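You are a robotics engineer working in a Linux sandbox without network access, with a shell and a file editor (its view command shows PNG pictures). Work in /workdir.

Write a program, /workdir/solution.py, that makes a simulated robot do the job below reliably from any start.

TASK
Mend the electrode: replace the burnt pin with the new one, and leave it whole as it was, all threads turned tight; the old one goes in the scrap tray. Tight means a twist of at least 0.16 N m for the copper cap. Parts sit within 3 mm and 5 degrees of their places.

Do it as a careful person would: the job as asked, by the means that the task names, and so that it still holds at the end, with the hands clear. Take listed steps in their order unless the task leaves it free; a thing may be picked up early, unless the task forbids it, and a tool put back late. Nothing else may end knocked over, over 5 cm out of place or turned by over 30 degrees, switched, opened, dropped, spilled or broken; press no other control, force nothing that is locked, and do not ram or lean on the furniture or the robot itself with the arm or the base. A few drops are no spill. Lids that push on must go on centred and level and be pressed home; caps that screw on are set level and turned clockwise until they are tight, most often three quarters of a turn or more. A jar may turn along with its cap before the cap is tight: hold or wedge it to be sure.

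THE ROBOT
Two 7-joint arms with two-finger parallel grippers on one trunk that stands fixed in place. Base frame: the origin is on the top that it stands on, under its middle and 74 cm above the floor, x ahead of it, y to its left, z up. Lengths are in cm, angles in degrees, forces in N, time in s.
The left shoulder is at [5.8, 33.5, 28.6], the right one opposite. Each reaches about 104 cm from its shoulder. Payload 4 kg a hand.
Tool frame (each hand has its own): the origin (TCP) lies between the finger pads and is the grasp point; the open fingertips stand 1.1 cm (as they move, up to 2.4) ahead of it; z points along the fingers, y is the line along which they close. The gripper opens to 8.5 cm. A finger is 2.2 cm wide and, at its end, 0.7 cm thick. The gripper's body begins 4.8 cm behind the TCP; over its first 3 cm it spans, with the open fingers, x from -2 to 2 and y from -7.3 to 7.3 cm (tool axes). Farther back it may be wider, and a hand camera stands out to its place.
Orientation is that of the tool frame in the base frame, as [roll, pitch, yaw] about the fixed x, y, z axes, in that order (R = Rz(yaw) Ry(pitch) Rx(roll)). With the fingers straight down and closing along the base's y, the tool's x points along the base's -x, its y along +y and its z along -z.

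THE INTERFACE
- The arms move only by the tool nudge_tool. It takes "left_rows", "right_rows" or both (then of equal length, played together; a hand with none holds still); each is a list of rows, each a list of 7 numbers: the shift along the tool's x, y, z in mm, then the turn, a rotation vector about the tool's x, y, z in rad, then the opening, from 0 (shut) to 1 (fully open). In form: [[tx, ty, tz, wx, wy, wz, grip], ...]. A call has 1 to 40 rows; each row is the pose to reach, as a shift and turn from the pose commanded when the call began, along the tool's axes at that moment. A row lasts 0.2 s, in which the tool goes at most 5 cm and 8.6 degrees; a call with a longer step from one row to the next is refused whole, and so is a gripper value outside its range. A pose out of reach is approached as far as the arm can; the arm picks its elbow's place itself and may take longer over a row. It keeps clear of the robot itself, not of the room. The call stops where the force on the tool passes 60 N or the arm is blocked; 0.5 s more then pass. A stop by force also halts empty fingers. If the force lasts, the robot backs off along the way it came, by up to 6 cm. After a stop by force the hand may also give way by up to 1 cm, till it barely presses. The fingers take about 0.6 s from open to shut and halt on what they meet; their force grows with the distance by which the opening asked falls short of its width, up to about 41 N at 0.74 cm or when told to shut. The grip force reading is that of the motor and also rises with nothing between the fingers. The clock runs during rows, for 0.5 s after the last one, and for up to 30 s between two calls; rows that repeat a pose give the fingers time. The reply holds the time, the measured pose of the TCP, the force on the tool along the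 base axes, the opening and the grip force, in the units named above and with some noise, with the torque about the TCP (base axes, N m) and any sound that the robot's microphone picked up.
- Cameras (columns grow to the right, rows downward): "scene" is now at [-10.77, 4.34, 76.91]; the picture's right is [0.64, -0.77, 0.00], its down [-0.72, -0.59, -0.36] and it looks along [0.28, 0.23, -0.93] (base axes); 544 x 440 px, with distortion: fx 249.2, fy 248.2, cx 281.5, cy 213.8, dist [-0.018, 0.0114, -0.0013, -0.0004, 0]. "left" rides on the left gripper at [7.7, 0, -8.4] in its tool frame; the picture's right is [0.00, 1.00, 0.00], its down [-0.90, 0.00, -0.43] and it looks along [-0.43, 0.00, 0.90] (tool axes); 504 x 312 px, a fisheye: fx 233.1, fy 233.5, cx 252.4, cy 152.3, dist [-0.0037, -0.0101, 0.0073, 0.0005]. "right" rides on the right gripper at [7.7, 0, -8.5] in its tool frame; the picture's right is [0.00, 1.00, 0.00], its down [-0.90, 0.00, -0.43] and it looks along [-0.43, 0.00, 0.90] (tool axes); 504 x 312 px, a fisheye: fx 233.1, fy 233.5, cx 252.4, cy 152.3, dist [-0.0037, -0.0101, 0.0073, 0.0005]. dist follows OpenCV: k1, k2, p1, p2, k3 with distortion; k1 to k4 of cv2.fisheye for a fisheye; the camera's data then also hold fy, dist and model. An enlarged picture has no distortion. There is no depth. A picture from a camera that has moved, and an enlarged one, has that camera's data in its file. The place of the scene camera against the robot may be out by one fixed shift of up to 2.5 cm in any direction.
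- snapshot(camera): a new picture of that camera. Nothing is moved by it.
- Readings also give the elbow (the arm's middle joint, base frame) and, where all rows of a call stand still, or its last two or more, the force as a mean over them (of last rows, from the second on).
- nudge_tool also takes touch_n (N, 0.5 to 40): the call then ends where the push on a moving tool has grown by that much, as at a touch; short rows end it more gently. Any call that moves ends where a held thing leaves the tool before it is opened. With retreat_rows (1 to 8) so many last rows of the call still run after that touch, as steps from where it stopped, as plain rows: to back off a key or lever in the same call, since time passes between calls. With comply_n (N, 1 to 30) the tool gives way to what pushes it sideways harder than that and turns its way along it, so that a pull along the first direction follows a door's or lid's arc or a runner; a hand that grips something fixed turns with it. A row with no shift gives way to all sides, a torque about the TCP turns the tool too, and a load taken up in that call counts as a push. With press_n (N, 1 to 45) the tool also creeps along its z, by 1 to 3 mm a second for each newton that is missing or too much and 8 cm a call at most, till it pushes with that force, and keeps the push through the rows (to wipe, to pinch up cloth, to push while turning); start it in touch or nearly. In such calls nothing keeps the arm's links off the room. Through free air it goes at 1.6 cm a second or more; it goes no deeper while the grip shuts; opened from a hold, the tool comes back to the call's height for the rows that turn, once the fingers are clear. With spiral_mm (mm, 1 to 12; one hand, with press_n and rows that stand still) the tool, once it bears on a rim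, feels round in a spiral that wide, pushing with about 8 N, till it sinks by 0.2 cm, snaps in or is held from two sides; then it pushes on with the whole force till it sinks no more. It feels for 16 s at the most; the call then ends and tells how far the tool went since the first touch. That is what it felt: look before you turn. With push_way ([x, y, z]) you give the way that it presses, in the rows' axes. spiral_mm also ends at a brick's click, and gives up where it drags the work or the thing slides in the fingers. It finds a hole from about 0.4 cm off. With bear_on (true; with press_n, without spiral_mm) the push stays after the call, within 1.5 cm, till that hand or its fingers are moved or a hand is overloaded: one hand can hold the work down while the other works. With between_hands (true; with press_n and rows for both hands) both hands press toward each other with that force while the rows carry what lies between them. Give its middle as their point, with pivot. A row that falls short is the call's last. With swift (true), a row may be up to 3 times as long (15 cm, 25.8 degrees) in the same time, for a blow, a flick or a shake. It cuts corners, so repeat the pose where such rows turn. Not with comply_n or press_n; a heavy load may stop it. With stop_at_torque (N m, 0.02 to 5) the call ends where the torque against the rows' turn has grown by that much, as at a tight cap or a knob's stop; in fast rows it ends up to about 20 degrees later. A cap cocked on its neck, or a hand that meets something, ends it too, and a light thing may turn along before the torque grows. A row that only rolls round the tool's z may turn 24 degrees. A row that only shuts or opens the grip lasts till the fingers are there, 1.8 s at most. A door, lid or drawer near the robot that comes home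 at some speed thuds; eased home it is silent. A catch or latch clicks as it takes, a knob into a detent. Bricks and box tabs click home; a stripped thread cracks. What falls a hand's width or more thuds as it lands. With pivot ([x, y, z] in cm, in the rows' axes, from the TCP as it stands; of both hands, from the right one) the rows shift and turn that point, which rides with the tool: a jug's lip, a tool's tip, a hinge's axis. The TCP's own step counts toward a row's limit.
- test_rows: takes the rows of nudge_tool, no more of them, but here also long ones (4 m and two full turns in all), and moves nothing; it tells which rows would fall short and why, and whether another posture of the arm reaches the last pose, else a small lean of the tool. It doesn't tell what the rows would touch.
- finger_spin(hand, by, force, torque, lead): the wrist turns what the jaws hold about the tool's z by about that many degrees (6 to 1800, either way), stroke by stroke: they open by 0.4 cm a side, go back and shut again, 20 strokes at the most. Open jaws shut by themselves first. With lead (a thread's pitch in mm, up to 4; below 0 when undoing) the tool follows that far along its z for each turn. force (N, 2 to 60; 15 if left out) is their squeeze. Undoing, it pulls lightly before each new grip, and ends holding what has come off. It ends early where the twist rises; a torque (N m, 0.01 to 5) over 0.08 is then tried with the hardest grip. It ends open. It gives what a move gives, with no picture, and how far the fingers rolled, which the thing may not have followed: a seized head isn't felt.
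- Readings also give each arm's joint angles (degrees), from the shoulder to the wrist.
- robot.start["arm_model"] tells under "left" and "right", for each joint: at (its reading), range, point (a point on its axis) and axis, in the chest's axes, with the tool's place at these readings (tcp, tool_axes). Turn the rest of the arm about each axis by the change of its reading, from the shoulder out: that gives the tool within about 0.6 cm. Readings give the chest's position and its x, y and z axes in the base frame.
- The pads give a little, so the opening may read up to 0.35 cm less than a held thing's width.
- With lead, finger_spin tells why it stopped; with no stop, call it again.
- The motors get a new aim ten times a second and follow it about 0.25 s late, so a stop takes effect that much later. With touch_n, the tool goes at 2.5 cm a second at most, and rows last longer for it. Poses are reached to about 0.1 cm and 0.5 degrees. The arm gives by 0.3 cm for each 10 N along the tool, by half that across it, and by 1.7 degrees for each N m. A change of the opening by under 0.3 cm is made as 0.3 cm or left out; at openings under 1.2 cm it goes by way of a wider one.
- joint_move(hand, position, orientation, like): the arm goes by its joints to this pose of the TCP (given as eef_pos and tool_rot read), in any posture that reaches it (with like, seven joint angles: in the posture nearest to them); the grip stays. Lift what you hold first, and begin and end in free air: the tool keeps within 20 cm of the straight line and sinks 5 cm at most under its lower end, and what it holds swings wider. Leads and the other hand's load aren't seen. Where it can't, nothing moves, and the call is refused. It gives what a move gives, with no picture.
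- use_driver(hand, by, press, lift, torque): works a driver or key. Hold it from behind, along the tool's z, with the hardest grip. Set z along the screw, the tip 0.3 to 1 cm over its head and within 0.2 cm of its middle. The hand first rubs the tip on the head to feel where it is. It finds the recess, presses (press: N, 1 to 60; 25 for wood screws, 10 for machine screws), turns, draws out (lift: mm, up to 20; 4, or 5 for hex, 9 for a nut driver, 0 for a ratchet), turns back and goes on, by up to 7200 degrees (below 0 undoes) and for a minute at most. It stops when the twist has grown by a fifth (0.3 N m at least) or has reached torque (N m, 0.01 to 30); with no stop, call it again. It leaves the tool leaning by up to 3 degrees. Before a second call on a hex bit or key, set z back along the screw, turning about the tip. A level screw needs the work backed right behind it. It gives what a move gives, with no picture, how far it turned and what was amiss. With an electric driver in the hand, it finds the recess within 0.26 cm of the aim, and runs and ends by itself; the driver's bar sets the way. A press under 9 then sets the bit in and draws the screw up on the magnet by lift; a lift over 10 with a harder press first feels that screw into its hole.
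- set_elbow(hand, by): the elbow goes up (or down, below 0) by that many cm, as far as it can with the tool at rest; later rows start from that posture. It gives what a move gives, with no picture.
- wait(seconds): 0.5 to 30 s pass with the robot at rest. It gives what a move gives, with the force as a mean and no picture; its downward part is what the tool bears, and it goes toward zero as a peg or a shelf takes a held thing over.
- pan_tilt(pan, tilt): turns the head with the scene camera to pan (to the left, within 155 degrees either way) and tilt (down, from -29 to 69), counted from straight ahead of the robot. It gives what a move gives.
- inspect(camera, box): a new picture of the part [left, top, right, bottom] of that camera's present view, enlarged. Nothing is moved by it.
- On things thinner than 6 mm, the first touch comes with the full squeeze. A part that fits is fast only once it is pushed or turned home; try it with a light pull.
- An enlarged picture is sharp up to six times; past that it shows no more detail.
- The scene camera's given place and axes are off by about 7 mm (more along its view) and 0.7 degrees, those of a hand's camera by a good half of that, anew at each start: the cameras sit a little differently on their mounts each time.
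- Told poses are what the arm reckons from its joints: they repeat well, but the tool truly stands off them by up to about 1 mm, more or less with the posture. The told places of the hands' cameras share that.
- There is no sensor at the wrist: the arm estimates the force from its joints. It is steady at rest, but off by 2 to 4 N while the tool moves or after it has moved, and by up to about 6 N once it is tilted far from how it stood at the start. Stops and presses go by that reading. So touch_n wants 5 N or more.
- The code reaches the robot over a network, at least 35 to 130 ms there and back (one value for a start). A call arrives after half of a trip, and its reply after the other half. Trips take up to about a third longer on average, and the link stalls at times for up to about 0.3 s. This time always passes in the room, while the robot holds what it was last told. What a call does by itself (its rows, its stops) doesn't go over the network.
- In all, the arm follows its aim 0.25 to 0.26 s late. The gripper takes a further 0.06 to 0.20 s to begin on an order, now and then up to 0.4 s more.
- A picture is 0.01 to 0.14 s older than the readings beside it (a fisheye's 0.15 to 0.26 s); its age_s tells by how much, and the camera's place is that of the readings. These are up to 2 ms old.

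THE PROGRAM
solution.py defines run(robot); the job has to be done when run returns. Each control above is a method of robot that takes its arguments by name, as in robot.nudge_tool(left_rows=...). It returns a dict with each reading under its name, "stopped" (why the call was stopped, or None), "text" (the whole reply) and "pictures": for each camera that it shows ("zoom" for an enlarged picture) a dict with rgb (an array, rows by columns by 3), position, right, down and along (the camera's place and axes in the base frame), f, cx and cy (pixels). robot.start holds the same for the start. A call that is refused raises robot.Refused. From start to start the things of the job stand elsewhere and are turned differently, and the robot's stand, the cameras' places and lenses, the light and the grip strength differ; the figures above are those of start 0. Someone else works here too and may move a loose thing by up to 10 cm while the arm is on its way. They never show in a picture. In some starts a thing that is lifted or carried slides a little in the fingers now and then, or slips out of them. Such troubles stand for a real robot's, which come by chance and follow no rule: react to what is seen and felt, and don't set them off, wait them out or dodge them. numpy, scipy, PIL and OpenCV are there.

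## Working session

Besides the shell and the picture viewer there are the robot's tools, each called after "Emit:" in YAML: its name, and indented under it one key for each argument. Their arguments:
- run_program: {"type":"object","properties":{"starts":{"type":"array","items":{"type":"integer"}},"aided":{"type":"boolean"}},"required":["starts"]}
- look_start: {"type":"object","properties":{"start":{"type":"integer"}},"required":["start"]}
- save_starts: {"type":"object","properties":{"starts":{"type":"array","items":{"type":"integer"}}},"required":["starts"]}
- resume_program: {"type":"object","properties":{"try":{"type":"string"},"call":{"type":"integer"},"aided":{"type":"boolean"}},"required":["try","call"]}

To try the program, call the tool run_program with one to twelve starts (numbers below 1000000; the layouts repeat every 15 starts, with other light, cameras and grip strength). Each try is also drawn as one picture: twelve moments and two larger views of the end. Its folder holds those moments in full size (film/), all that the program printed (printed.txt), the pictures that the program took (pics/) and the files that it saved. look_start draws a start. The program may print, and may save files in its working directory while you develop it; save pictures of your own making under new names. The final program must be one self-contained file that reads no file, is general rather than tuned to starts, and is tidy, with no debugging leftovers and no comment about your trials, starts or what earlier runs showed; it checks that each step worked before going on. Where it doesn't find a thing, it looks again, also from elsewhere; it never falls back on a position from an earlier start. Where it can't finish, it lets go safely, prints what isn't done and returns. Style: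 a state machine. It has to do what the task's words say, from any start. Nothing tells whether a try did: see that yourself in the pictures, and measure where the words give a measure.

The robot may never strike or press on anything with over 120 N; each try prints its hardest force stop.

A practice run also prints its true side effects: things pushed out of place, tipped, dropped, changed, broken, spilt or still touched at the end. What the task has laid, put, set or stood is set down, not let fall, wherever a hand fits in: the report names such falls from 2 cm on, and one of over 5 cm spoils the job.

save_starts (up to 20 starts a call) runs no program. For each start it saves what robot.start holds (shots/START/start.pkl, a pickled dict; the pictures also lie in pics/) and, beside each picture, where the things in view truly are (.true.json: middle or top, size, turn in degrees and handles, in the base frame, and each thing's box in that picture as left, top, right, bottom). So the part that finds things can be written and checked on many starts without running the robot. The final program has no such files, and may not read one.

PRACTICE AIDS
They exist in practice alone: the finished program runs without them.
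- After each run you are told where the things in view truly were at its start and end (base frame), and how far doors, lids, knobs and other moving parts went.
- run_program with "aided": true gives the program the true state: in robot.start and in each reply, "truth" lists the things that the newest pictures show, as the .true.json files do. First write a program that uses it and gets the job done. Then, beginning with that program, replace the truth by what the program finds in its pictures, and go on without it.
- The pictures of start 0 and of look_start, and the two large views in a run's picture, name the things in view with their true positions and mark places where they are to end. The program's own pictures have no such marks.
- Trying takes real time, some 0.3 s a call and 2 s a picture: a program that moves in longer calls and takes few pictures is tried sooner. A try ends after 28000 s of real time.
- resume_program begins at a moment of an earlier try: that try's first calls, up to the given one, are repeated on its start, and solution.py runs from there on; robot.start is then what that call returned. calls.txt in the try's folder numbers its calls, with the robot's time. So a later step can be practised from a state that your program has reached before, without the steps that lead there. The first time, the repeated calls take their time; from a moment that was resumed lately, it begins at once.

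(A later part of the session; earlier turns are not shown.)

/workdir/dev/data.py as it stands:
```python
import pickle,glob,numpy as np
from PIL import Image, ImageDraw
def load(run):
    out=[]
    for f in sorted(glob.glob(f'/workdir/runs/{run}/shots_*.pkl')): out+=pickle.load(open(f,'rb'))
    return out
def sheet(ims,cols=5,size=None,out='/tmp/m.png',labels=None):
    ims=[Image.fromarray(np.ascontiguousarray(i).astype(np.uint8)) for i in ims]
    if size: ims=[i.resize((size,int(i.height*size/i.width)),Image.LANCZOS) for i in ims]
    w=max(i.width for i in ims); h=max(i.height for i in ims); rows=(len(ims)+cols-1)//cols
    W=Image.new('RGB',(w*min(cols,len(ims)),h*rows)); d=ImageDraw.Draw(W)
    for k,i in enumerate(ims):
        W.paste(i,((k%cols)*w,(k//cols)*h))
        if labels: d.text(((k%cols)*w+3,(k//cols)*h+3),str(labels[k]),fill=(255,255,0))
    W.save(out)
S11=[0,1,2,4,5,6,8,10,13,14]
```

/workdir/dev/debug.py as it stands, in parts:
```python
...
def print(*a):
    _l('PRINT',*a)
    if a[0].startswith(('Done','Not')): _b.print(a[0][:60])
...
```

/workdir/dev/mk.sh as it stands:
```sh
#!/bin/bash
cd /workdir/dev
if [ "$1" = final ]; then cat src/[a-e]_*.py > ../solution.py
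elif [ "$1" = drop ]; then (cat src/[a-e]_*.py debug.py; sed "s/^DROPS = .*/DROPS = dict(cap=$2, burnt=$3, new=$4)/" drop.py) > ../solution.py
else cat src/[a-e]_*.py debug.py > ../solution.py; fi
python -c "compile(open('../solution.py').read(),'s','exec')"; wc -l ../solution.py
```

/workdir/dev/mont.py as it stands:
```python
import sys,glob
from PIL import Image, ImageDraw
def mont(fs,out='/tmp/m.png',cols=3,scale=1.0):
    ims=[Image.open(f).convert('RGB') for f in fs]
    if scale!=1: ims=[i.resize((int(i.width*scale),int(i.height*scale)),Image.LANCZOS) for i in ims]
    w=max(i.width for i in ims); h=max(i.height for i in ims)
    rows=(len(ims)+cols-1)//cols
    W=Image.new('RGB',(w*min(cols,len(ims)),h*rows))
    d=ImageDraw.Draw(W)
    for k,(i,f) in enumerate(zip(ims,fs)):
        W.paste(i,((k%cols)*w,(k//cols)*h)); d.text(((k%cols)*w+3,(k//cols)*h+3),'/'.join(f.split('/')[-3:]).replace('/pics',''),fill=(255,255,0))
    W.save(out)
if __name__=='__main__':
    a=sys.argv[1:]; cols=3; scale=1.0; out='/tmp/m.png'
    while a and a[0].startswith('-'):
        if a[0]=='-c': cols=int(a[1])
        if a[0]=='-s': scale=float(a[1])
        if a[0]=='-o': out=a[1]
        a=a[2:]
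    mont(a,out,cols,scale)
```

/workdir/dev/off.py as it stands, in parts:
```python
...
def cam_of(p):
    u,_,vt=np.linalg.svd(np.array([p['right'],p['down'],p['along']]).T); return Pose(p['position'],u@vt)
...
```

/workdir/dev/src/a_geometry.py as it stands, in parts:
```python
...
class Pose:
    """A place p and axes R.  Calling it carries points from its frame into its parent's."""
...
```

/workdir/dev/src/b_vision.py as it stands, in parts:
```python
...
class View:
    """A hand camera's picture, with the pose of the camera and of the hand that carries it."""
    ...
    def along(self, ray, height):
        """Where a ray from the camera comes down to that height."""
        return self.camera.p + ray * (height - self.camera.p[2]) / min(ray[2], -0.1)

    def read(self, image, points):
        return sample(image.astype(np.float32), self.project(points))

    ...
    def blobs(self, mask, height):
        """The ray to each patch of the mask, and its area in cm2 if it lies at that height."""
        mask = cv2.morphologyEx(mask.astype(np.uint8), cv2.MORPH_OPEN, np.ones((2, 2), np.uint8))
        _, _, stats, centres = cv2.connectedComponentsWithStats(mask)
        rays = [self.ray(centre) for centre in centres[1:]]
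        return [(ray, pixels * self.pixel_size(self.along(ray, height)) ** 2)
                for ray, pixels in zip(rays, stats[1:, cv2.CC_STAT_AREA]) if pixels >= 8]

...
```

Emit:
run_program:
  starts: [13,4,9,0]
  aided: true

```text
start 13: the program ran to its end; ended at 496 s after 336 calls; force stops 0; side effects: none; picture: runs/036_start13/film.png
truly, at the start (base frame, cm): pin middle [2.7, 10.7, 2.8], turned -106.0 degrees; copper cap middle [14.5, -2.0, 8.5], turned 90.0 degrees; burnt pin middle [14.5, -2.0, 9.1], turned 90.0 degrees; scrap top [15.5, -18.0, 0.4], turned 90.0 degrees; scrap tray middle [15.5, -18.0, 1.4], turned 90.0 degrees; pin stand middle [16.5, 13.0, 0.8], turned 90.0 degrees
truly, at the end (base frame, cm): pin middle [14.5, -2.0, 9.1], turned -167.0 degrees; copper cap middle [14.5, -2.0, 8.5], turned 90.0 degrees; burnt pin middle [17.2, -18.1, 1.1], turned -20.0 degrees; scrap top [15.5, -18.0, 0.4], turned 90.0 degrees; scrap tray middle [15.5, -18.0, 1.4], turned 90.0 degrees; pin stand middle [15.9, 13.7, 0.8], turned 87.0 degrees; electrode leaflet middle [-20.5, 3.2, 13.3], turned 101.0 degrees
truly, parts that move: sample box right lid wing turns from 90 (shut) to 0 (open) degrees: 0 at the start, 0 to 0 on the way, 0 at the end; sample box lid flap turns from 90 (shut) to 0 (open) degrees: 0 at the start, 0 to 0 on the way, 0 at the end; sample box lid turns from 90 (shut) to 0 (open) degrees: -0 at the start, -0 to -0 on the way, -0 at the end; sample box right back ear turns from 90 (shut) to 0 (open) degrees: 0 at the start, 0 to 0 on the way, 0 at the end
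Done: the new pin is in, the cap is tight and the burnt pin

start 4: the program ran to its end; ended at 644 s after 431 calls; force stops 0; side effects: none; picture: runs/036_start4/film.png
truly, at the start (base frame, cm): pin middle [22.0, 20.7, 2.8], turned -50.0 degrees; copper cap middle [14.5, 18.0, 8.5], turned 90.0 degrees; burnt pin middle [14.5, 18.0, 9.1], turned 90.0 degrees; scrap top [15.5, 2.0, 0.4], turned 90.0 degrees; scrap tray middle [15.5, 2.0, 1.4], turned 90.0 degrees; pin stand middle [16.5, 33.0, 0.8], turned 90.0 degrees
truly, at the end (base frame, cm): pin middle [14.5, 18.0, 9.1], turned -27.0 degrees; copper cap middle [14.5, 18.0, 8.5], turned 30.0 degrees; burnt pin middle [15.3, 2.1, 1.1], turned -10.0 degrees; scrap top [15.5, 2.0, 0.4], turned 90.0 degrees; scrap tray middle [15.5, 2.0, 1.4], turned 90.0 degrees; pin stand middle [16.5, 33.0, 0.8], turned 90.0 degrees; electrode leaflet middle [-15.8, 26.8, 13.3], turned 85.0 degrees
truly, parts that move: sample box lid flap turns from 90 (shut) to 0 (open) degrees: 0 at the start, 0 to 0 on the way, 0 at the end
Done: the new pin is in, the cap is tight and the burnt pin

start 9: the program ran to its end; ended at 562 s after 383 calls; force stops 0; side effects: none; picture: runs/036_start9/film.png
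truly, at the start (base frame, cm): pin middle [23.1, 9.2, 2.8], turned -101.0 degrees; copper cap middle [14.5, 18.0, 8.5], turned 90.0 degrees; burnt pin middle [14.5, 18.0, 9.1], turned 90.0 degrees; scrap top [15.5, 2.0, 0.4], turned 90.0 degrees; scrap tray middle [15.5, 2.0, 1.4], turned 90.0 degrees; pin stand middle [16.5, 33.0, 0.8], turned 90.0 degrees
truly, at the end (base frame, cm): pin middle [14.5, 18.0, 9.1], turned 17.0 degrees; copper cap middle [14.5, 18.0, 8.5], turned -30.0 degrees; burnt pin middle [15.8, 1.9, 1.1], turned -70.0 degrees; scrap top [15.5, 2.0, 0.4], turned 90.0 degrees; scrap tray middle [15.5, 2.0, 1.4], turned 90.0 degrees; pin stand middle [16.5, 33.0, 0.8], turned 90.0 degrees; electrode leaflet middle [-14.3, 27.8, 13.3], turned 91.0 degrees
truly, parts that move: sample box lid flap turns from 90 (shut) to 0 (open) degrees: 0 at the start, 0 to 0 on the way, 0 at the end
Done: the new pin is in, the cap is tight and the burnt pin

start 0: the program ran to its end; ended at 334 s after 253 calls; force stops 0; side effects: none; picture: runs/036_start0/film.png
truly, at the start (base frame, cm): pin middle [14.7, 25.6, 2.8], turned -63.0 degrees; copper cap middle [19.5, 23.0, 8.5], turned 90.0 degrees; burnt pin middle [19.5, 23.0, 9.1], turned 90.0 degrees; scrap top [20.5, 7.0, 0.4], turned 90.0 degrees; scrap tray middle [20.5, 7.0, 1.4], turned 90.0 degrees; pin stand middle [21.5, 38.0, 0.8], turned 90.0 degrees
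truly, at the end (base frame, cm): pin middle [12.0, 30.6, 0.7], turned -156.0 degrees; copper cap middle [17.5, -6.4, 1.8], turned 10.0 degrees; burnt pin middle [20.9, 7.0, 1.1], turned -70.0 degrees; scrap top [20.5, 7.0, 0.4], turned 90.0 degrees; pin stand middle [21.5, 38.0, 0.8], turned 90.0 degrees; scrap tray middle [20.5, 7.0, 1.4], turned 90.0 degrees; electrode leaflet middle [-10.2, 28.2, 13.3], turned 89.0 degrees
truly, parts that move: sample box lid flap turns from 90 (shut) to 0 (open) degrees: 0 at the start, 0 to 0 on the way, 0 at the end; sample box right back ear turns from 90 (shut) to 0 (open) degrees: 0 at the start, 0 to 0 on the way, 0 at the end; sample box right lid wing turns from 90 (shut) to 0 (open) degrees: 0 at the start, 0 to 0 on the way, 0 at the end; sample box right side turns from 90 (shut) to 0 (open) degrees: 0 at the start, 0 to 0 on the way, 0 at the end; sample box back wall turns from 90 (shut) to 0 (open) degrees: -0 at the start, -0 to -0 on the way, -0 at the end; sample box lid turns from 90 (shut) to 0 (open) degrees: -0 at the start, -0 to -0 on the way, -0 at the end; sample box right front ear turns from 90 (shut) to 0 (open) degrees: 0 at the start, 0 to 0 on the way, 0 at the end; sample box left lid wing turns from 90 (shut) to 0 (open) degrees: 0 at the start, 0 to 0 on the way, 0 at the end
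Not finished: the new pin is not in the electrode; the cap i
```

```bash
cd /workdir/dev && cp -r src bak/v4 && ./mk.sh final && awk 'length>100{print FILENAME":"FNR": "length}' ../solution.py | wc -l; awk 'length>100{print length": "$0}' ../solution.py; python -m pyflakes ../solution.py 2>&1 | head; grep -n "#" ../solution.py
```

```text
1646 ../solution.py
45
101:                 points = points[self.faces(index - 1, points, eye) != self.faces(index, points, eye)]
102:                 pieces.append(segment(out * r0 + UP * z0, out * r1 + UP * z1, 2 + int(4 * (z1 - z0))))
103:                     pieces.append(segment(end + UP * height, 0.7 * end + 0.3 * other + UP * height, 3))
101:             cv2.fillConvexPoly(mask, cv2.convexHull(self.project(cloud).round().astype(np.int32)), 1)
101:         colours = sum(sample(self.view.rgb, across + self.ways[:, None] * k) for k in (-2, 0, 2)) / 3
102:             slopes.append(((moved - outline.pixels[:, None]) * outline.normals[:, None]).sum(2) * 1e3)
103:         scores[max(0, which - 1):which + 2, np.linalg.norm(shifts - shifts[where], axis=1) < 0.12] = -9
103:         return np.linalg.norm(np.maximum(over, 0), axis=-1) + np.minimum(over.max(-1), 0) - self.radius
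101:         """The ways it can rest, each as its turns and their coarseness: standing, lying, propped."""
104:         """The ways it can sit on the electrode, as turns, shifts from its seat and their coarseness."""
105:         yield self.spins(), lattice(span(0.18, 0.06), span(0.18, 0.06), np.arange(-0.12, 2.2, 0.06)), 2.0
101:         return sample(self.clearance, (points[:, 1::-1] - self.CELLS[0, 0, 1::-1]) / self.STEP) - 0.2
108:         room = np.min([self.depth(self.bare), *(block.beside(self.CELLS) for block in self.blocks(but))], 0)
107:                 (np.linalg.norm(self.CELLS, axis=2), 17.0, 0.3), (-np.abs(self.CELLS[..., 1]), -28.0, 1.0),
105:         count = max(np.linalg.norm(goal.p - start.p) / step, (abs(spin) + np.linalg.norm(swing)) / sweep)
101:         """An upright pose between the two that keeps clear of the arm's own base and of the mast."""
102:         return {self.name + "_rows": [[*(10 * step.p).tolist(), *np.radians(turn_of(step.R)).tolist(),
103:         if self.load and (self.width < 0.5 * self.load.width or "left the tool" in self.reply["text"]):
104:         like = [self.side * bearing(goal.p - self.base), 20, 0, 90, 0, 70, self.side * self.twist(goal)]
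106:                                                orientation=turned.tolist(), like=[float(v) for v in like])
101:         return View(picture, told_place(picture) @ self.told_mount.inverse(), self.mount, self.width)
108:         return self.view(self.robot.inspect(camera=self.name, box=box.ravel().tolist())["pictures"]["zoom"])
103:             pictures = [self.zoom(self.tool([0.5, side * 4.5, -0.7]), 2.7).picture for side in (1, -1)]
101: # One way to do a step.  make() gives the tool's pose from what is known by then; the hand needs room
101: # there at that opening, and comes down from rise cm higher; then: further poses that it must manage.
105:         self.cap, self.burnt, self.new = Cap("copper cap"), Pin("burnt pin", False), Pin("new pin", True)
103:             for idle in [self.arm] if self.arm else [other for other in self.arms if other is not arm]:
103:                 poses = way[:1] + [pose for leg in pairwise(way) for pose in arm.path(*leg, 2.0, 12.0)]
108:         mask = view.copper & ~view.hand_shadow() & ~view.shadow(others) & ~self.bench.electrode_shadow(view)
103:         tops = {top for z in (1.0, PLATE_TOP + 1.0) for top in self.bench.supports(view.along(ray, z))}
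102:         """The tool pose for a grip, moved aside; the azimuth counts from the part's own direction."""
101:         """The ways to take the part.  A fallen one is best taken aslant, so that it can be stood up.
103:             azimuths, asides = range(0, 360, 30), lattice([-0.6, 0.0, 0.6], [-0.35, 0.0, 0.35], raised)
101:             later = min(16.0, *(more + lean_cost(slant - tilt) for tilt, more in part.rests.items()))
109:                 yield Option(total, partial(self.put_pose, point, azimuth, tilt), self.arm.width + 1.5, rise)
104:         """Puts the load on a free spot: standing if it can, else with its top toward the open front."""
102:         tilts = {slant_of(arm.grasp) - arm.lean_taken: 16.0, **({} if self.makeshift else part.rests)}
107:                 options.append(option._replace(cost=option.cost + 4.0 * lies(pose) * (1.0 - pose.axis[0])))
106:             if self.hover(np.array([21.0, y, 0.0]), azimuth, 26.0) and self.spot_electrode(self.glance()):
108:                 pose, share = fit([close], WHOLE, [Pose(point * [1, 1, 0])], shifts, [0.5, 0.5, 0, 0, 0, 0])
106:         cap.pose = Pose(self.bench.electrode.p + UP * cap.pose.p[2], turn(UP * bearing(cap.pose.R[:, 0])))
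107:         return any(self.bench.in_tray(view.along(ray, 1.1)) for ray in self.copper_blobs(view, self.burnt))
103:                    for option in self.puts(tray([0.0, along, TRAY_FLOOR]), tilts, 5.0, abs(along) / 6)]
106:             arm.play([arm.aim] * 2, press_n=10.0, spiral_mm=spiral, push_way=(arm.aim.R.T @ -UP).tolist())
118:                 self.cap: "put_cap" if self.seated else "stow_cap", self.burnt: "scrap", self.new: "insert"}[arm.load]
python3.13: No module named pyflakes
18:# ------------------------------------------------------------------------------------- geometry
113:# --------------------------------------------------------------------------------------- shapes
235:# ------------------------------------------------------------------------------------- pictures
426:# ---------------------------------------------------------------------------------------- bench
715:# ------------------------------------------------------------------------------------------ arm
923:# ------------------------------------------------------------------------- looking and handling
925:# One way to do a step.  make() gives the tool's pose from what is known by then; the hand needs room
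926:# there at that opening, and comes down from rise cm higher; then: further poses that it must manage.
973:    # Planning
1067:    # Looking
1175:    # Picking up
1262:    # Putting down
1323:# ---------------------------------------------------------------------------- the state machine
```

```bash
cd /workdir && python - <<'EOF'
import re,glob
for f in sorted(glob.glob('runs/03[126]_start*/log.txt')):
    t=open(f).read()
    if 'STATE tighten' not in t: continue
    t=t[t.rindex('STATE tighten'):]
    rows=re.findall(r'az(-?[\d.]+) ln\S+ F\[[^\]]*\] Tz(-?[\d.]+) w([\d.]+) gf(\d+)',t)
    i=next(k for k,r in enumerate(rows) if 3.055<float(r[2])<3.6)
    print(f[5:17],' | '.join('az%s T%s w%s g%s'%r for r in rows[i-2:i+2]))
EOF
```

```text
031_start30/ az120.5 T-0.06 w3.01 g20 | az120.5 T-0.06 w3.01 g19 | az116.9 T0.11 w3.08 g15 | az116.4 T-0.04 w4.55 g0
031_start31/ az120.2 T0.23 w3.00 g20 | az120.2 T0.24 w3.00 g20 | az110.1 T0.18 w3.25 g36 | az109.8 T0.02 w4.81 g0Traceback (most recent call last):
  File "<stdin>", line 7, in <module>
StopIteration
```

```bash
cd /workdir && cat > dev/tight.py <<'EOF'
import re,glob,sys
for f in sorted(glob.glob(sys.argv[1])):
    t=open(f).read()
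    if 'STATE tighten' not in t: continue
    t=t[t.rindex('STATE tighten'):]
    rows=re.findall(r'az(-?[\d.]+) ln\S+ F\[[^\]]*\] Tz(-?[\d.]+) w([\d.]+) gf(\d+)',t)
    i=max(k for k,r in enumerate(rows) if float(r[2])<3.6)
    print(f[5:17],' | '.join('az%s T%s w%s g%s'%r for r in rows[i-3:i+2]))
EOF
python dev/tight.py 'runs/03[126]_start*/log.txt'
```

```text
031_start30/ az120.5 T-0.07 w4.48 g0 | az120.5 T-0.06 w3.01 g20 | az120.5 T-0.06 w3.01 g19 | az116.9 T0.11 w3.08 g15 | az116.4 T-0.04 w4.55 g0
031_start31/ az120.2 T0.00 w4.48 g0 | az120.2 T0.23 w3.00 g20 | az120.2 T0.24 w3.00 g20 | az110.1 T0.18 w3.25 g36 | az109.8 T0.02 w4.81 g0
031_start32/ az119.9 T0.17 w4.47 g0 | az119.9 T0.21 w2.99 g20 | az119.9 T0.21 w2.99 g20 | az118.0 T0.38 w3.04 g14 | az117.5 T0.03 w4.52 g0
031_start33/ az120.4 T-0.09 w3.00 g17 | az120.4 T-0.09 w3.00 g17 | az0.9 T0.10 w3.00 g17 | az-2.4 T0.55 w3.07 g20 | az-3.1 T0.03 w4.62 g0
031_start34/ az121.0 T0.02 w4.48 g0 | az121.0 T0.15 w3.00 g20 | az121.0 T0.14 w3.00 g19 | az117.0 T0.35 w3.08 g14 | az116.5 T0.02 w4.56 g0
031_start35/ az120.3 T0.05 w4.48 g0 | az120.2 T0.25 w3.01 g17 | az120.2 T0.33 w3.01 g18 | az110.0 T0.12 w3.24 g34 | az109.8 T-0.02 w4.81 g0
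031_start36/ az120.3 T0.14 w4.49 g0 | az120.4 T0.19 w2.99 g17 | az120.4 T0.20 w2.99 g18 | az116.4 T0.30 w3.08 g22 | az115.9 T0.02 w4.55 g0
031_start37/ az120.2 T-0.06 w3.00 g19 | az120.2 T-0.05 w3.00 g20 | az118.3 T0.24 w3.04 g20 | az114.3 T0.47 w3.16 g20 | az113.8 T-0.01 w4.72 g0
032_start38/ az120.4 T-0.10 w4.48 g0 | az120.5 T0.16 w3.00 g16 | az120.5 T0.14 w3.00 g21 | az114.7 T0.28 w3.11 g17 | az114.8 T0.17 w4.59 g0
032_start39/ az120.3 T0.16 w4.47 g0 | az120.3 T0.20 w2.99 g16 | az120.3 T0.17 w2.99 g17 | az117.6 T0.39 w3.07 g19 | az117.1 T0.21 w4.64 g0
032_start40/ az116.5 T-0.04 w4.52 g0 | az116.7 T0.04 w3.08 g18 | az116.7 T0.07 w3.08 g18 | az51.2 T-0.10 w3.20 g21 | az51.2 T-0.17 w4.68 g0
032_start41/ az120.4 T-0.06 w4.48 g0 | az120.7 T-0.06 w3.00 g17 | az120.7 T-0.05 w3.00 g18 | az116.6 T0.39 w3.08 g29 | az116.1 T-0.01 w4.56 g0
032_start42/ az119.7 T0.07 w4.49 g0 | az119.9 T0.06 w2.99 g20 | az119.9 T0.06 w2.99 g19 | az117.7 T0.37 w3.04 g30 | az117.1 T0.05 w4.51 g0
032_start43/ az0.2 T-0.13 w4.48 g0 | az0.1 T-0.06 w3.01 g20 | az0.1 T-0.05 w3.01 g20 | az-2.7 T0.04 w3.07 g18 | az-3.2 T-0.13 w4.54 g0
032_start44/ az0.1 T0.09 w3.01 g17 | az0.1 T0.09 w3.01 g18 | az-1.8 T0.30 w3.04 g21 | az-5.5 T0.37 w3.15 g18 | az-6.0 T0.01 w4.72 g0
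036_start13/ az0.3 T0.05 w3.00 g19 | az0.3 T0.05 w3.00 g20 | az-2.0 T0.21 w3.04 g22 | az-5.0 T0.69 w3.12 g24 | az-6.6 T-0.04 w4.68 g0
036_start4/l az120.1 T-0.10 w3.00 g17 | az120.0 T-0.11 w3.00 g18 | az0.2 T0.10 w3.00 g17 | az-2.5 T0.60 w3.09 g20 | az-3.8 T0.10 w4.64 g0
036_start9/l az19.8 T-0.10 w2.39 g0 | az19.8 T-0.01 w2.39 g0 | az19.9 T0.11 w2.39 g0 | az19.8 T-0.08 w2.39 g0
```

```bash
cd /workdir && grep -v "^      off" runs/032_start40/log.txt | sed -n '/STATE tighten/,$p' | tail -28 | cut -c1-105,135-220 | head -22;  grep -E "STATE|PRINT" runs/036_start9/log.txt | tail -12 | cut -c1-100; grep -v "^      off" runs/031_start30/log.txt | sed -n '/STATE tighten/,$p' | tail -22 | cut -c1-200 | head -14;  grep -v "^      off" runs/031_start30/log.txt | sed -n '/STATE unscrew/,$p' | head -18 | cut -c1-200
```

```text
  226 t340 nudge r[19.59 23.01 9.60] az-0.4 ln0.1 F[-0 -3 0] Tz-0.11 w3.00 gf19 J[49 64 -64 73 57 76 -112
  227 t341 nudge r[19.56 23.11 9.60] az0.0 ln0.1 F[-0 -0 -1] Tz-0.18 w4.48 gf0 J[49 64 -65 73 57 76 -112]
  228 t344 nudge r[19.58 23.09 9.56] az120.0 ln0.0 F[-0 -0 -1] Tz-0.17 w4.48 gf0 J[46 73 -82 73 72 87 2] 
  229 t345 nudge r[19.53 23.04 9.65] az119.9 ln-0.1 F[0 -0 1] Tz-0.12 w3.00 gf18 J[47 73 -82 73 71 88 2] 
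  230 t346 nudge r[19.53 23.04 9.65] az119.9 ln-0.1 F[-0 -1 2] Tz-0.13 w3.00 gf18 J[47 73 -82 73 71 88 2]
  231 t349 nudge r[19.58 23.01 9.60] az0.4 ln-0.1 F[0 -1 0] Tz0.11 w3.00 gf18 J[48 65 -67 73 59 77 -112] row 12 (right hand): the torque grew by the amount asked
  232 t350 nudge r[19.53 23.01 9.60] az-2.6 ln-0.1 F[1 1 -2] Tz0.60 w3.04 gf20 J[48 65 -66 73 58 77 -115]
  233 t352 nudge r[19.53 23.01 9.60] az-2.6 ln-0.1 F[1 2 -4] Tz0.58 w3.04 gf20 J[48 65 -66 73 58 77 -115]
  234 t354 nudge r[19.62 23.05 9.67] az-3.6 ln-0.1 F[-1 0 -2] Tz-0.08 w4.52 gf0 J[48 65 -66 73 58 77 -116
  235 t357 nudge r[19.57 22.99 9.66] az116.5 ln0.1 F[-0 0 -2] Tz-0.04 w4.52 gf0 J[46 74 -83 73 72 88 -1] 
  236 t359 nudge r[19.57 22.97 9.62] az116.7 ln0.0 F[-0 0 -2] Tz0.04 w3.08 gf18 J[46 74 -83 73 72 88 -1] 
  237 t360 nudge r[19.57 22.97 9.62] az116.7 ln0.0 F[-0 -1 0] Tz0.07 w3.08 gf18 J[46 74 -83 73 72 88 -1] 
  238 t363 nudge r[19.51 22.99 9.57] az51.2 ln0.2 F[2 1 -2] Tz-0.10 w3.20 gf21 J[47 69 -75 73 66 82 -65] row 8 (right hand): the torque grew by the amount asked
  239 t365 nudge r[19.51 22.99 9.56] az51.2 ln0.2 F[2 1 -2] Tz-0.17 w4.68 gf0 J[47 69 -75 73 66 82 -65] 
  240 t367 nudge r[19.51 22.99 14.57] az51.2 ln0.2 F[0 1 -2] Tz-0.01 w4.68 gf0 J[47 66 -77 70 63 87 -63] 
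  test every row is in reach
  242 t369 nudge r[19.50 23.02 17.98] az51.2 ln0.2 F[0 -0 -1] Tz-0.30 w4.68 gf0 J[48 63 -79 67 61 90 -61]
  243 snapshot
  244 inspect
FIT 21 see_on_electrode CAP q0.79 [19.51 23.14 6.73] tilt 0.0 yaw -1  ERR [0.01 0.14 -0.02] tilt 0 copper
STATE take_burnt
  test every row is in reach
STATE take_new
STATE insert
STATE take_new
STATE take_cap
STATE put_cap
STATE take_cap
STATE tighten
STATE take_burnt
STATE scrap
STATE take_burnt
STATE finish
PRINT Done: the new pin is in, the cap is tight and the burnt pin lies in the scrap tray.
  232 t347 nudge r[19.52 22.95 9.52] az120.4 ln-0.1 F[-1 0 3] Tz-0.10 w3.01 gf20 
  233 t350 nudge r[19.42 23.03 9.46] az0.7 ln-0.1 F[-2 -2 4] Tz0.20 w3.01 gf20 stop_at_torque 
  234 t351 nudge r[19.42 23.03 9.46] az0.5 ln-0.1 F[-3 -2 2] Tz0.07 w3.01 gf20 
  235 t352 nudge r[19.53 23.02 9.52] az0.5 ln-0.1 F[-1 -1 0] Tz-0.14 w4.48 gf0 
  236 t355 nudge r[19.51 22.95 9.54] az120.5 ln-0.1 F[0 -1 1] Tz-0.07 w4.48 gf0 
  237 t356 nudge r[19.50 22.95 9.51] az120.5 ln0.0 F[0 -1 1] Tz-0.06 w3.01 gf20 
  238 t357 nudge r[19.50 22.95 9.51] az120.5 ln0.0 F[0 -2 3] Tz-0.06 w3.01 gf19 
  239 t358 nudge r[19.53 22.93 9.44] az116.9 ln-0.1 F[-1 -1 1] Tz0.11 w3.08 gf15 stop_at_torque >> stopped in row 2 (right hand): the torque grew by the amount asked
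  240 t359 nudge r[19.54 22.93 9.44] az116.4 ln-0.1 F[-1 -1 1] Tz-0.04 w4.55 gf0 
  241 t361 nudge r[19.51 22.98 14.48] az116.4 ln-0.1 F[-1 -1 -1] Tz-0.12 w4.55 gf0 
  test every row is in reach
  243 t363 nudge r[19.54 22.94 18.08] az116.4 ln-0.1 F[1 -0 -0] Tz-0.16 w4.55 gf0 
  244 snapshot
  245 inspect
STATE unscrew
  test every row is in reach
  24 t38 nudge r[19.53 23.06 18.05] az-163.6 ln0.1 F[-0 -1 -1] Tz-0.19 w8.50 gf0 
  25 snapshot
  26 inspect
FIT 8 see_on_electrode CAP q0.93 [19.49 22.99 6.64] tilt 0.0 yaw -0  ERR [-0.01 -0.01 -0.11] tilt 0 copper cap 0.6s
  27 t41 nudge r[19.54 23.06 18.02] az-163.6 ln0.1 F[-0 -1 -1] Tz-0.17 w4.51 gf0 
  test right hand would fall short: row 6, 7, 8, 9 (row 6: joint 6, 7 at its end (1 is at the shoulder); short by 0.1 cm and 64.0 degrees; another posture of the arm reaches the
  test right hand would fall short: row 8, 9, 10, 11, 12 (row 8: joint 7 at its end (1 is at the shoulder); short by 0.2 cm and 65.0 degrees; another posture of the arm reaches 
  test every row is in reach
  31 t46 nudge r[19.47 23.05 15.94] az60.0 ln-0.1 F[-1 -1 -0] Tz-0.06 w4.51 gf0 
  32 t47 nudge r[19.49 22.97 12.66] az60.0 ln-0.1 F[-0 -1 -0] Tz-0.01 w4.51 gf0 
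  33 t51 nudge r[19.52 23.03 9.44] az60.0 ln-0.1 F[0 -1 1] Tz-0.01 w4.51 gf0 touch_n 
  34 t53 nudge r[19.47 22.99 9.47] az60.0 ln0.2 F[1 -1 0] Tz-0.04 w3.01 gf40 
  35 t55 nudge r[19.51 23.01 9.51] az179.9 ln-0.2 F[0 -1 -1] Tz-0.06 w3.01 gf39 
  36 t56 nudge r[19.51 23.01 9.51] az179.8 ln-0.2 F[0 2 -11] Tz-0.05 w3.01 gf40 
  37 t57 nudge r[19.51 23.01 9.51] az179.8 ln-0.2 F[0 -1 -1] Tz-0.05 w3.01 gf40 
  38 t59 nudge r[19.51 23.01 9.51] az179.8 ln-0.2 F[1 -0 -1] Tz-0.10 w4.55 gf0 
```

```bash
cd /workdir && cat > solution.py <<'EOF'
import numpy as np
def run(robot):
    s=robot.start
    def mv(dz=0,rot=0,g=0.0,n=3):
        r=robot.nudge_tool(right_rows=[[0,0,dz,0,0,np.radians(rot),g]]*n); return r
    def show(r): print('%.1f:%.2f/%.2f'%((r['right_tool_rot'][2]+30)%60-30,r['right_torque'][2],r['right_grip_width']),end=' ')
    y=(s['right_tool_rot'][2]+30)%60-30
    show(mv(rot=y,g=0.53)); show(mv()); print()
    for k in range(16): show(mv(rot=-0.5))
    print()
    for k in range(24): show(mv(rot=0.5))
    print()
    show(mv(g=0.53))
EOF
grep -v "^      off" runs/036_start9/log.txt | sed -n '/STATE tighten/,$p' | sed -n '/STATE take_burnt/,$p' | head -16 | cut -c1-130
```

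```text
STATE take_burnt
  test every row is in reach
  346 t514 nudge r[15.43 2.49 18.01] az115.2 ln0.2 F[0 1 -1] Tz0.03 w4.67 gf0 J[27 66 -104 111 62 93 -27] 
  347 snapshot
  test every row is in reach
  349 t518 nudge r[22.01 25.99 17.93] az115.2 ln-0.2 F[-1 -0 -0] Tz-0.05 w4.67 gf0 J[51 72 -92 56 76 101 6] 
  350 snapshot
  351 inspect
FIT 44 identify PIN q0.23 [19.73 26.35 -0.00] tilt 0.0 yaw 0  ERR [-2.17 0.55 2.10] tilt 90 burnt pin 0.2s
FIT 45 identify PIN q0.84 [19.06 25.88 0.70] tilt 89.4 yaw 89  ERR [-0.04 0.02 0.03] tilt 90 burnt pin 1.4s
   colour burnt pin True light 0.30
  352 t521 nudge r[22.01 25.99 17.94] az115.2 ln-0.1 F[-1 -0 -0] Tz-0.06 w2.69 gf0 J[51 72 -92 56 76 101 6] 
  test every row is in reach
  354 t525 nudge r[22.86 25.81 6.52] az-0.9 ln-0.2 F[2 -1 -2] Tz0.08 w2.69 gf0 J[48 76 -79 64 73 86 -111] 
  355 inspect
FIT 46 recheck PIN q0.87 [19.10 25.92 0.70] tilt 90.1 yaw 89  ERR [0.00 0.05 -0.00] tilt 90 burnt pin 0.2s
```

Emit:
resume_program:
  try: "031_start30"
  call: 240

```text
start 30: the program ran to its end; ended at 410 s after 43 calls; force stops 0; side effects: none; picture: runs/037_start30/film.png
truly, at the start (base frame, cm): pin middle [14.7, 25.6, 2.8], turned -63.0 degrees; copper cap middle [19.5, 23.0, 8.5], turned 90.0 degrees; burnt pin middle [19.5, 23.0, 9.1], turned 90.0 degrees; scrap top [20.5, 7.0, 0.4], turned 90.0 degrees; scrap tray middle [20.5, 7.0, 1.4], turned 90.0 degrees; pin stand middle [21.5, 38.0, 0.8], turned 90.0 degrees
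truly, at the end (base frame, cm): pin middle [19.5, 23.0, 9.1], turned -23.0 degrees; copper cap middle [19.5, 23.0, 8.5], turned 30.0 degrees; burnt pin middle [20.6, 6.2, 1.1], turned 11.0 degrees; scrap top [20.5, 7.0, 0.4], turned 90.0 degrees; pin stand middle [21.5, 38.0, 0.8], turned 90.0 degrees; scrap tray middle [20.5, 7.0, 1.4], turned 90.0 degrees; electrode leaflet middle [-10.2, 28.2, 13.3], turned 89.0 degrees
truly, parts that move: sample box lid flap turns from 90 (shut) to 0 (open) degrees: 0 at the start, 0 to 0 on the way, 0 at the end
0.0:-0.08/4.55 0.0:-0.11/3.01 
0.1:-0.34/3.01 0.6:-0.37/3.01 1.1:-0.32/3.01 1.6:-0.30/3.01 2.2:-0.36/3.01 2.7:-0.38/3.01 3.2:-0.40/3.01 3.8:-0.42/3.01 4.3:-0.46/3.01 4.8:-0.38/3.01 5.4:-0.38/3.01 5.4:-0.38/3.01 5.9:-0.36/3.01 6.4:-0.34/3.01 6.9:-0.32/3.01 7.4:-0.36/3.01 
7.4:-0.37/3.01 7.4:-0.11/3.01 7.3:0.15/3.01 6.7:0.16/3.01 6.2:0.11/3.01 5.7:0.19/3.01 5.2:0.17/3.01 4.6:0.18/3.01 4.1:0.22/3.01 3.6:0.16/3.01 3.1:0.21/3.01 2.5:0.21/3.01 2.0:0.27/3.01 1.5:0.26/3.01 1.0:0.25/3.01 0.9:0.27/3.01 0.4:0.30/3.01 0.0:0.31/3.01 -0.2:0.49/3.01 -0.5:0.69/3.01 -0.9:0.93/3.01 -1.1:1.05/3.01 -1.2:1.12/3.04 -1.9:1.06/3.04 
-3.9:-0.11/4.48
```

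Emit:
resume_program:
  try: "031_start30"
  call: 33

```text
start 30: the program ran to its end; ended at 102 s after 43 calls; force stops 0; side effects: none; picture: runs/038_start30/film.png
truly, at the start (base frame, cm): pin middle [14.7, 25.6, 2.8], turned -63.0 degrees; copper cap middle [19.5, 23.0, 8.5], turned 90.0 degrees; burnt pin middle [19.5, 23.0, 9.1], turned 90.0 degrees; scrap top [20.5, 7.0, 0.4], turned 90.0 degrees; scrap tray middle [20.5, 7.0, 1.4], turned 90.0 degrees; pin stand middle [21.5, 38.0, 0.8], turned 90.0 degrees
truly, at the end (base frame, cm): pin middle [14.7, 25.6, 2.8], turned -63.0 degrees; copper cap middle [19.5, 23.0, 8.5], turned 90.0 degrees; burnt pin middle [19.5, 23.0, 9.1], turned 90.0 degrees; scrap top [20.5, 7.0, 0.4], turned 90.0 degrees; pin stand middle [21.5, 38.0, 0.8], turned 90.0 degrees; scrap tray middle [20.5, 7.0, 1.4], turned 90.0 degrees; electrode leaflet middle [-10.2, 28.2, 13.3], turned 89.0 degrees
0.0:-0.02/4.51 0.0:-0.04/3.01 
0.1:-0.30/3.01 0.6:-0.31/3.01 0.6:-0.32/3.01 1.1:-0.31/3.01 1.7:-0.31/3.01 2.2:-0.29/3.01 2.7:-0.27/3.01 3.2:-0.32/3.01 3.8:-0.42/3.01 4.3:-0.40/3.01 4.8:-0.40/3.01 5.3:-0.32/3.01 5.8:-0.36/3.01 6.3:-0.38/3.01 6.8:-0.36/3.01 7.4:-0.37/3.01 
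7.3:-0.13/3.01 7.2:0.12/3.01 6.7:0.14/3.01 6.6:0.15/3.01 6.1:0.18/3.01 5.6:0.17/3.01 5.1:0.19/3.01 4.6:0.24/3.01 4.1:0.23/3.01 3.6:0.26/3.01 3.1:0.24/3.01 2.6:0.29/3.01 2.1:0.27/3.01 1.6:0.25/3.01 1.1:0.20/3.01 0.5:0.23/3.01 0.0:0.23/3.01 -0.2:0.31/3.01 -0.5:0.57/3.01 -0.6:0.64/3.01 -0.9:0.90/3.01 -1.0:0.94/3.01 -1.7:0.95/3.04 -2.4:1.02/3.04 
-3.9:0.03/4.48
```

```bash
cd /workdir && grep -v "^      off" runs/036_start9/log.txt | sed -n '/STATE take_burnt/,/STATE take_new/p' | head -44 | cut -c1-130; ls runs/036_start9/pics | head -40 | tr '\n' ' '
```

```text
STATE take_burnt
  test every row is in reach
  test every row is in reach
  96 t157 nudge r[17.52 -11.98 18.00] az80.0 ln-0.2 F[2 -1 -2] Tz-0.02 w4.44 gf0 J[-10 20 -86 130 26 52 -13] 
  97 t160 nudge r[14.56 18.05 17.94] az80.0 ln-0.3 F[0 -1 -2] Tz0.08 w4.44 gf0 J[52 46 -55 81 38 73 -30] 
  98 snapshot
  99 inspect
FIT 15 see_on_electrode PIN q0.92 [14.48 18.08 6.38] tilt 0.7 yaw -0  ERR [0.01 0.08 0.08] tilt 1 burnt pin 0.2s
   colour burnt pin True light 0.18
  100 t162 nudge r[14.56 18.03 17.95] az80.0 ln-0.3 F[0 -1 -2] Tz0.09 w2.65 gf0 J[52 46 -55 81 38 73 -30] 
  test every row is in reach
  102 t164 nudge r[14.52 18.05 16.82] az80.1 ln-0.3 F[1 -0 -1] Tz-0.08 w2.65 gf0 J[52 47 -55 82 39 71 -30] 
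  103 t165 nudge r[14.57 18.08 15.86] az80.0 ln0.3 F[-0 -0 -1] Tz0.03 w2.65 gf0 J[52 47 -54 84 40 69 -31] 
  104 t170 nudge r[14.50 18.08 11.66] az80.0 ln-0.2 F[3 0 0] Tz0.17 w2.65 gf0 J[53 50 -52 86 42 65 -33] touch_n 
  105 t171 nudge r[14.50 18.08 11.66] az80.0 ln-0.2 F[3 0 0] Tz0.17 w0.97 gf33 J[53 50 -52 86 42 65 -33] 
  106 t173 nudge r[14.51 18.11 14.87] az80.0 ln-0.1 F[1 -0 -0] Tz0.01 w0.97 gf32 J[52 48 -54 84 40 69 -31] 
  107 inspect
FIT 0 in_fingers PIN q1.00 slid 0.00 grasp [0.01 0.00 5.28] slant -0.0 ERR [0.01 0.15 0.13] tilt 0 burnt pin
  108 t175 nudge r[14.49 18.12 19.97] az80.0 ln-0.2 F[2 -1 -1] Tz0.04 w0.97 gf32 J[52 45 -55 79 37 75 -28] 
  test every row is in reach
  110 t177 nudge r[10.61 7.77 10.45] az78.4 ln8.6 F[1 0 -1] Tz0.04 w0.97 gf33 J[49 36 -50 118 49 39 -52] 
  111 t178 nudge r[10.54 7.79 8.97] az78.4 ln8.6 F[1 -0 0] Tz0.03 w0.97 gf33 J[51 37 -48 118 52 37 -55] 
PRINT DROP burnt pin [10.60 7.77 8.97] az 79 lean 8
  112 t180 nudge r[10.61 7.85 9.01] az78.4 ln8.5 F[2 -1 0] Tz0.13 w2.53 gf0 J[51 37 -48 118 51 37 -54] 
  113 t183 wait r[10.61 7.84 9.00] az78.4 ln8.5 F[2 -1 0] Tz0.14 w2.53 gf0 J[51 37 -48 118 51 37 -54] 
  114 t185 nudge r[10.61 7.84 9.00] az78.4 ln8.5 F[2 -1 0] Tz0.15 w0.00 gf24 J[51 37 -48 118 51 37 -54] 
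  115 snapshot
PRINT   truth burnt pin [8.5, 7.5, 0.7] 90
PRINT scrap: dropped
STATE recover
STATE take_burnt
  test every row is in reach
  test every row is in reach
  118 t187 nudge r[10.57 7.76 17.99] az78.4 ln8.5 F[1 -0 -0] Tz0.15 w0.00 gf25 J[41 30 -61 112 38 50 -42] 
  119 t189 nudge r[15.30 2.48 18.00] az78.5 ln0.1 F[1 1 0] Tz0.10 w0.00 gf24 J[30 31 -64 111 33 59 -31] 
  120 snapshot
  test every row is in reach
  122 t191 nudge r[10.74 8.59 17.98] az78.5 ln0.1 F[3 -0 -0] Tz0.01 w0.00 gf24 J[45 36 -59 102 35 63 -38] 
  123 snapshot
  124 inspect
FIT 16 identify PIN q0.37 [9.40 9.34 0.00] tilt 0.0 yaw 0  ERR [0.90 1.84 2.10] tilt 90 burnt pin 0.2s
FIT 17 identify PIN q0.74 [10.00 9.92 0.70] tilt 90.2 yaw -34  ERR [-0.07 0.10 -0.01] tilt 90 burnt pin 1.5s
   colour burnt pin True light 0.26
  125 t194 nudge r[10.74 8.58 17.98] az78.5 ln0.1 F[3 -0 -0] Tz0.02 w2.69 gf0 J[45 36 -59 102 35 63 -38] 
000_left.json 000_left.png 000_right.json 000_right.png 000_scene.json 000_scene.png 006_zoom.json 006_zoom.png 007_zoom.json 007_zoom.png 010_right.json 010_right.png 011_zoom.json 011_zoom.png 015_zoom.json 015_zoom.png 016_right.json 016_right.png 019_zoom.json 019_zoom.png 021_right.json 021_right.png 022_zoom.json 022_zoom.png 026_zoom.json 026_zoom.png 027_right.json 027_right.png 032_right.json 032_right.png 033_zoom.json 033_zoom.png 106_zoom.json 106_zoom.png 111_zoom.json 111_zoom.png 121_right.json 121_right.png 122_zoom.json 122_zoom.png 
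```

```bash
cd /workdir && grep -v "^      off" runs/036_start9/log.txt | sed -n '/^  125 t194/,/STATE take_new/p' | grep -v "^  test" | head -50 | cut -c1-200 | sed -E 's/J\[[^]]*\]//'
```

```text
  125 t194 nudge r[10.74 8.58 17.98] az78.5 ln0.1 F[3 -0 -0] Tz0.02 w2.69 gf0  
  127 t198 nudge r[7.07 6.21 6.72] az56.0 ln-14.9 F[1 -0 1] Tz-0.01 w2.69 gf0  
  128 inspect
FIT 18 recheck PIN q0.78 [10.00 9.90 0.73] tilt 90.1 yaw -34  ERR [-0.07 0.08 0.02] tilt 90 burnt pin 0.2s
  129 t200 nudge r[7.14 6.14 5.73] az56.0 ln-14.9 F[1 -0 1] Tz-0.02 w2.69 gf0  
  130 t204 nudge r[7.10 6.27 2.76] az56.1 ln-14.9 F[1 -1 1] Tz-0.06 w2.69 gf0  touch_n 
  131 inspect
FIT 19 recheck PIN q0.84 [10.00 9.91 0.73] tilt 90.4 yaw -34  ERR [-0.07 0.09 0.01] tilt 90 burnt pin 0.2s
  132 t205 nudge r[7.10 6.28 2.76] az56.0 ln-15.2 F[1 -1 -0] Tz0.00 w0.97 gf33  
  133 t208 nudge r[7.10 6.23 6.38] az56.0 ln-15.2 F[0 0 1] Tz-0.07 w0.97 gf32  
PRINT   pick makeshift True lean -15 right w 0.97
STATE scrap
  136 t210 nudge r[7.06 6.23 13.24] az56.0 ln-15.3 F[2 1 -1] Tz-0.17 w0.97 gf33  
  137 t214 nudge r[23.86 25.62 13.29] az180.0 ln-15.1 F[0 -2 -0] Tz0.22 w0.97 gf33  
  138 t216 nudge r[23.88 25.64 7.22] az179.9 ln-15.2 F[2 2 -1] Tz0.03 w0.97 gf33  
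  139 t218 nudge r[23.86 25.62 5.77] az179.9 ln-15.2 F[2 2 -0] Tz0.16 w0.97 gf32  
  140 t222 nudge r[23.83 25.67 2.73] az180.0 ln-15.1 F[1 2 1] Tz0.11 w0.97 gf32  touch_n 
  141 t223 nudge r[23.81 25.67 2.59] az179.9 ln-15.1 F[2 2 0] Tz0.03 w2.48 gf0  
  142 t225 nudge r[23.78 25.64 7.53] az180.0 ln-15.1 F[3 2 -1] Tz-0.04 w2.48 gf0  
STATE take_burnt
  145 t228 nudge r[23.81 25.69 17.95] az-180.0 ln-15.1 F[1 -1 -2] Tz0.12 w2.48 gf0  
  146 t231 nudge r[15.48 2.15 18.00] az-179.8 ln-0.4 F[1 1 -1] Tz0.04 w2.48 gf0  
  147 snapshot
STATE take_new
```

```bash
cd /workdir && ls runs/036_start9/pics/ | grep -E "^1[45]" | tr '\n' ' '; python dev/mont.py -c 1 -s 2 $(ls runs/036_start9/pics/15[0-3]_right.png | head -1)
```

```text
141_scene.json 141_scene.png 146_right.json 146_right.png 149_right.json 149_right.png 150_zoom.json 150_zoom.png 155_zoom.json 155_zoom.png 158_zoom.json 158_zoom.png ls: cannot access 'runs/036_start9/pics/15[0-3]_right.png': No such file or directory
Traceback (most recent call last):
  File "/workdir/dev/mont.py", line 20, in <module>
    mont(a,out,cols,scale)
    ~~~~^^^^^^^^^^^^^^^^^^
  File "/workdir/dev/mont.py", line 6, in mont
    w=max(i.width for i in ims); h=max(i.height for i in ims)
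ValueError: max() iterable argument is empty
```

View /tmp/m.png

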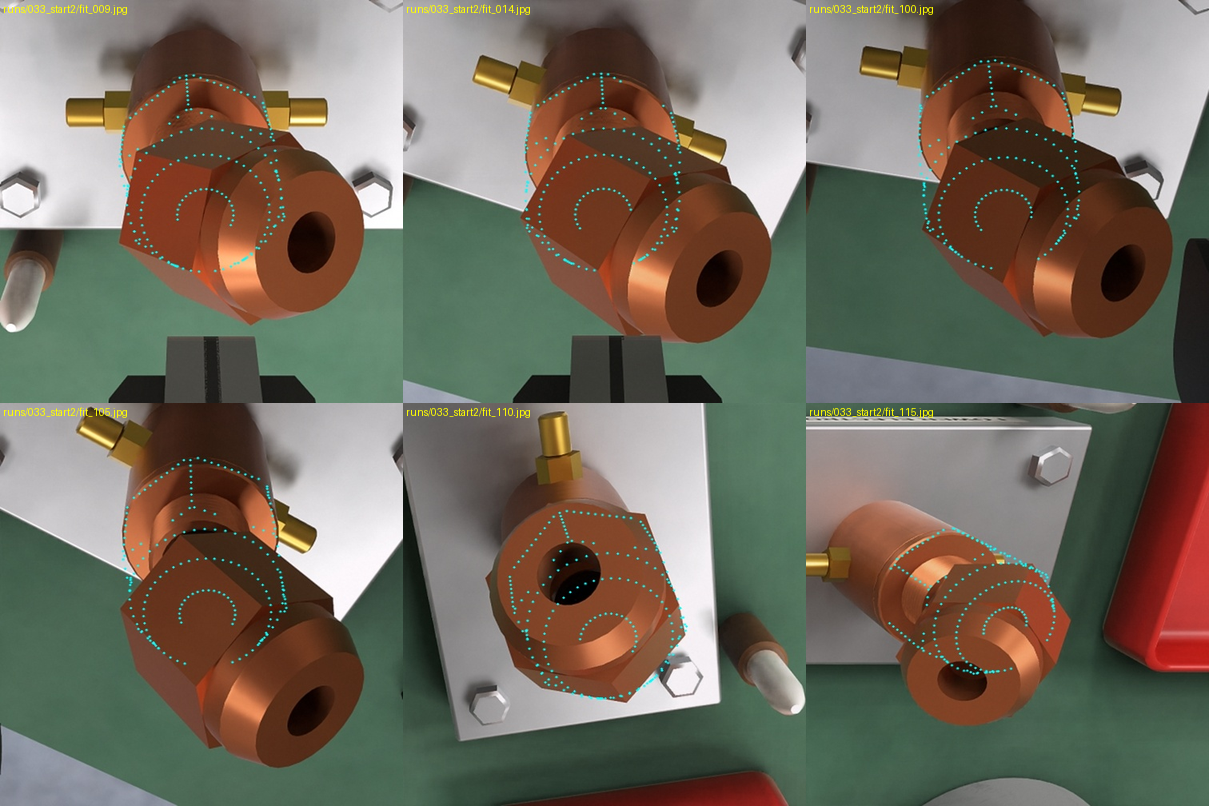

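```bash
cd /workdir/dev && python - <<'EOF'
from off import *
import json
f='../runs/036_start9/pics/146_right'
d=json.load(open(f+'.json')); d['rgb']=cv2.imread(f+'.png')[...,::-1]
v=View(d,Pose(),cam_of(d),2.48)
im=np.ascontiguousarray(d['rgb']).copy(); m=im.copy(); m[v.copper]=(0,255,255)
cv2.imwrite('/tmp/m.png',cv2.resize(np.hstack([im,m])[...,::-1],None,fx=1.4,fy=1.4))
for ray,a in v.blobs(v.copper,1.35): print(v.along(ray,1.1).round(1),round(a,2))
EOF
```

```text
[14.3 15.6  1.1] 1.6
[-16.6  19.3   1.1] 41.27
[23.4  8.8  1.1] 1.45
[9.5 8.1 1.1] 4.31
[ 18.2 -13.3   1.1] 11.57
[ 11.  -13.1   1.1] 0.72
[-66.1  -9.6   1.1] 1.43
[ 82.  -47.    1.1] 3.38
[ 68.9 -46.9   1.1] 7.38
[ 60.7 -47.4   1.1] 1.8
[ 57.7 -47.1   1.1] 1.81
[ -1.  -27.6   1.1] 1.12
```

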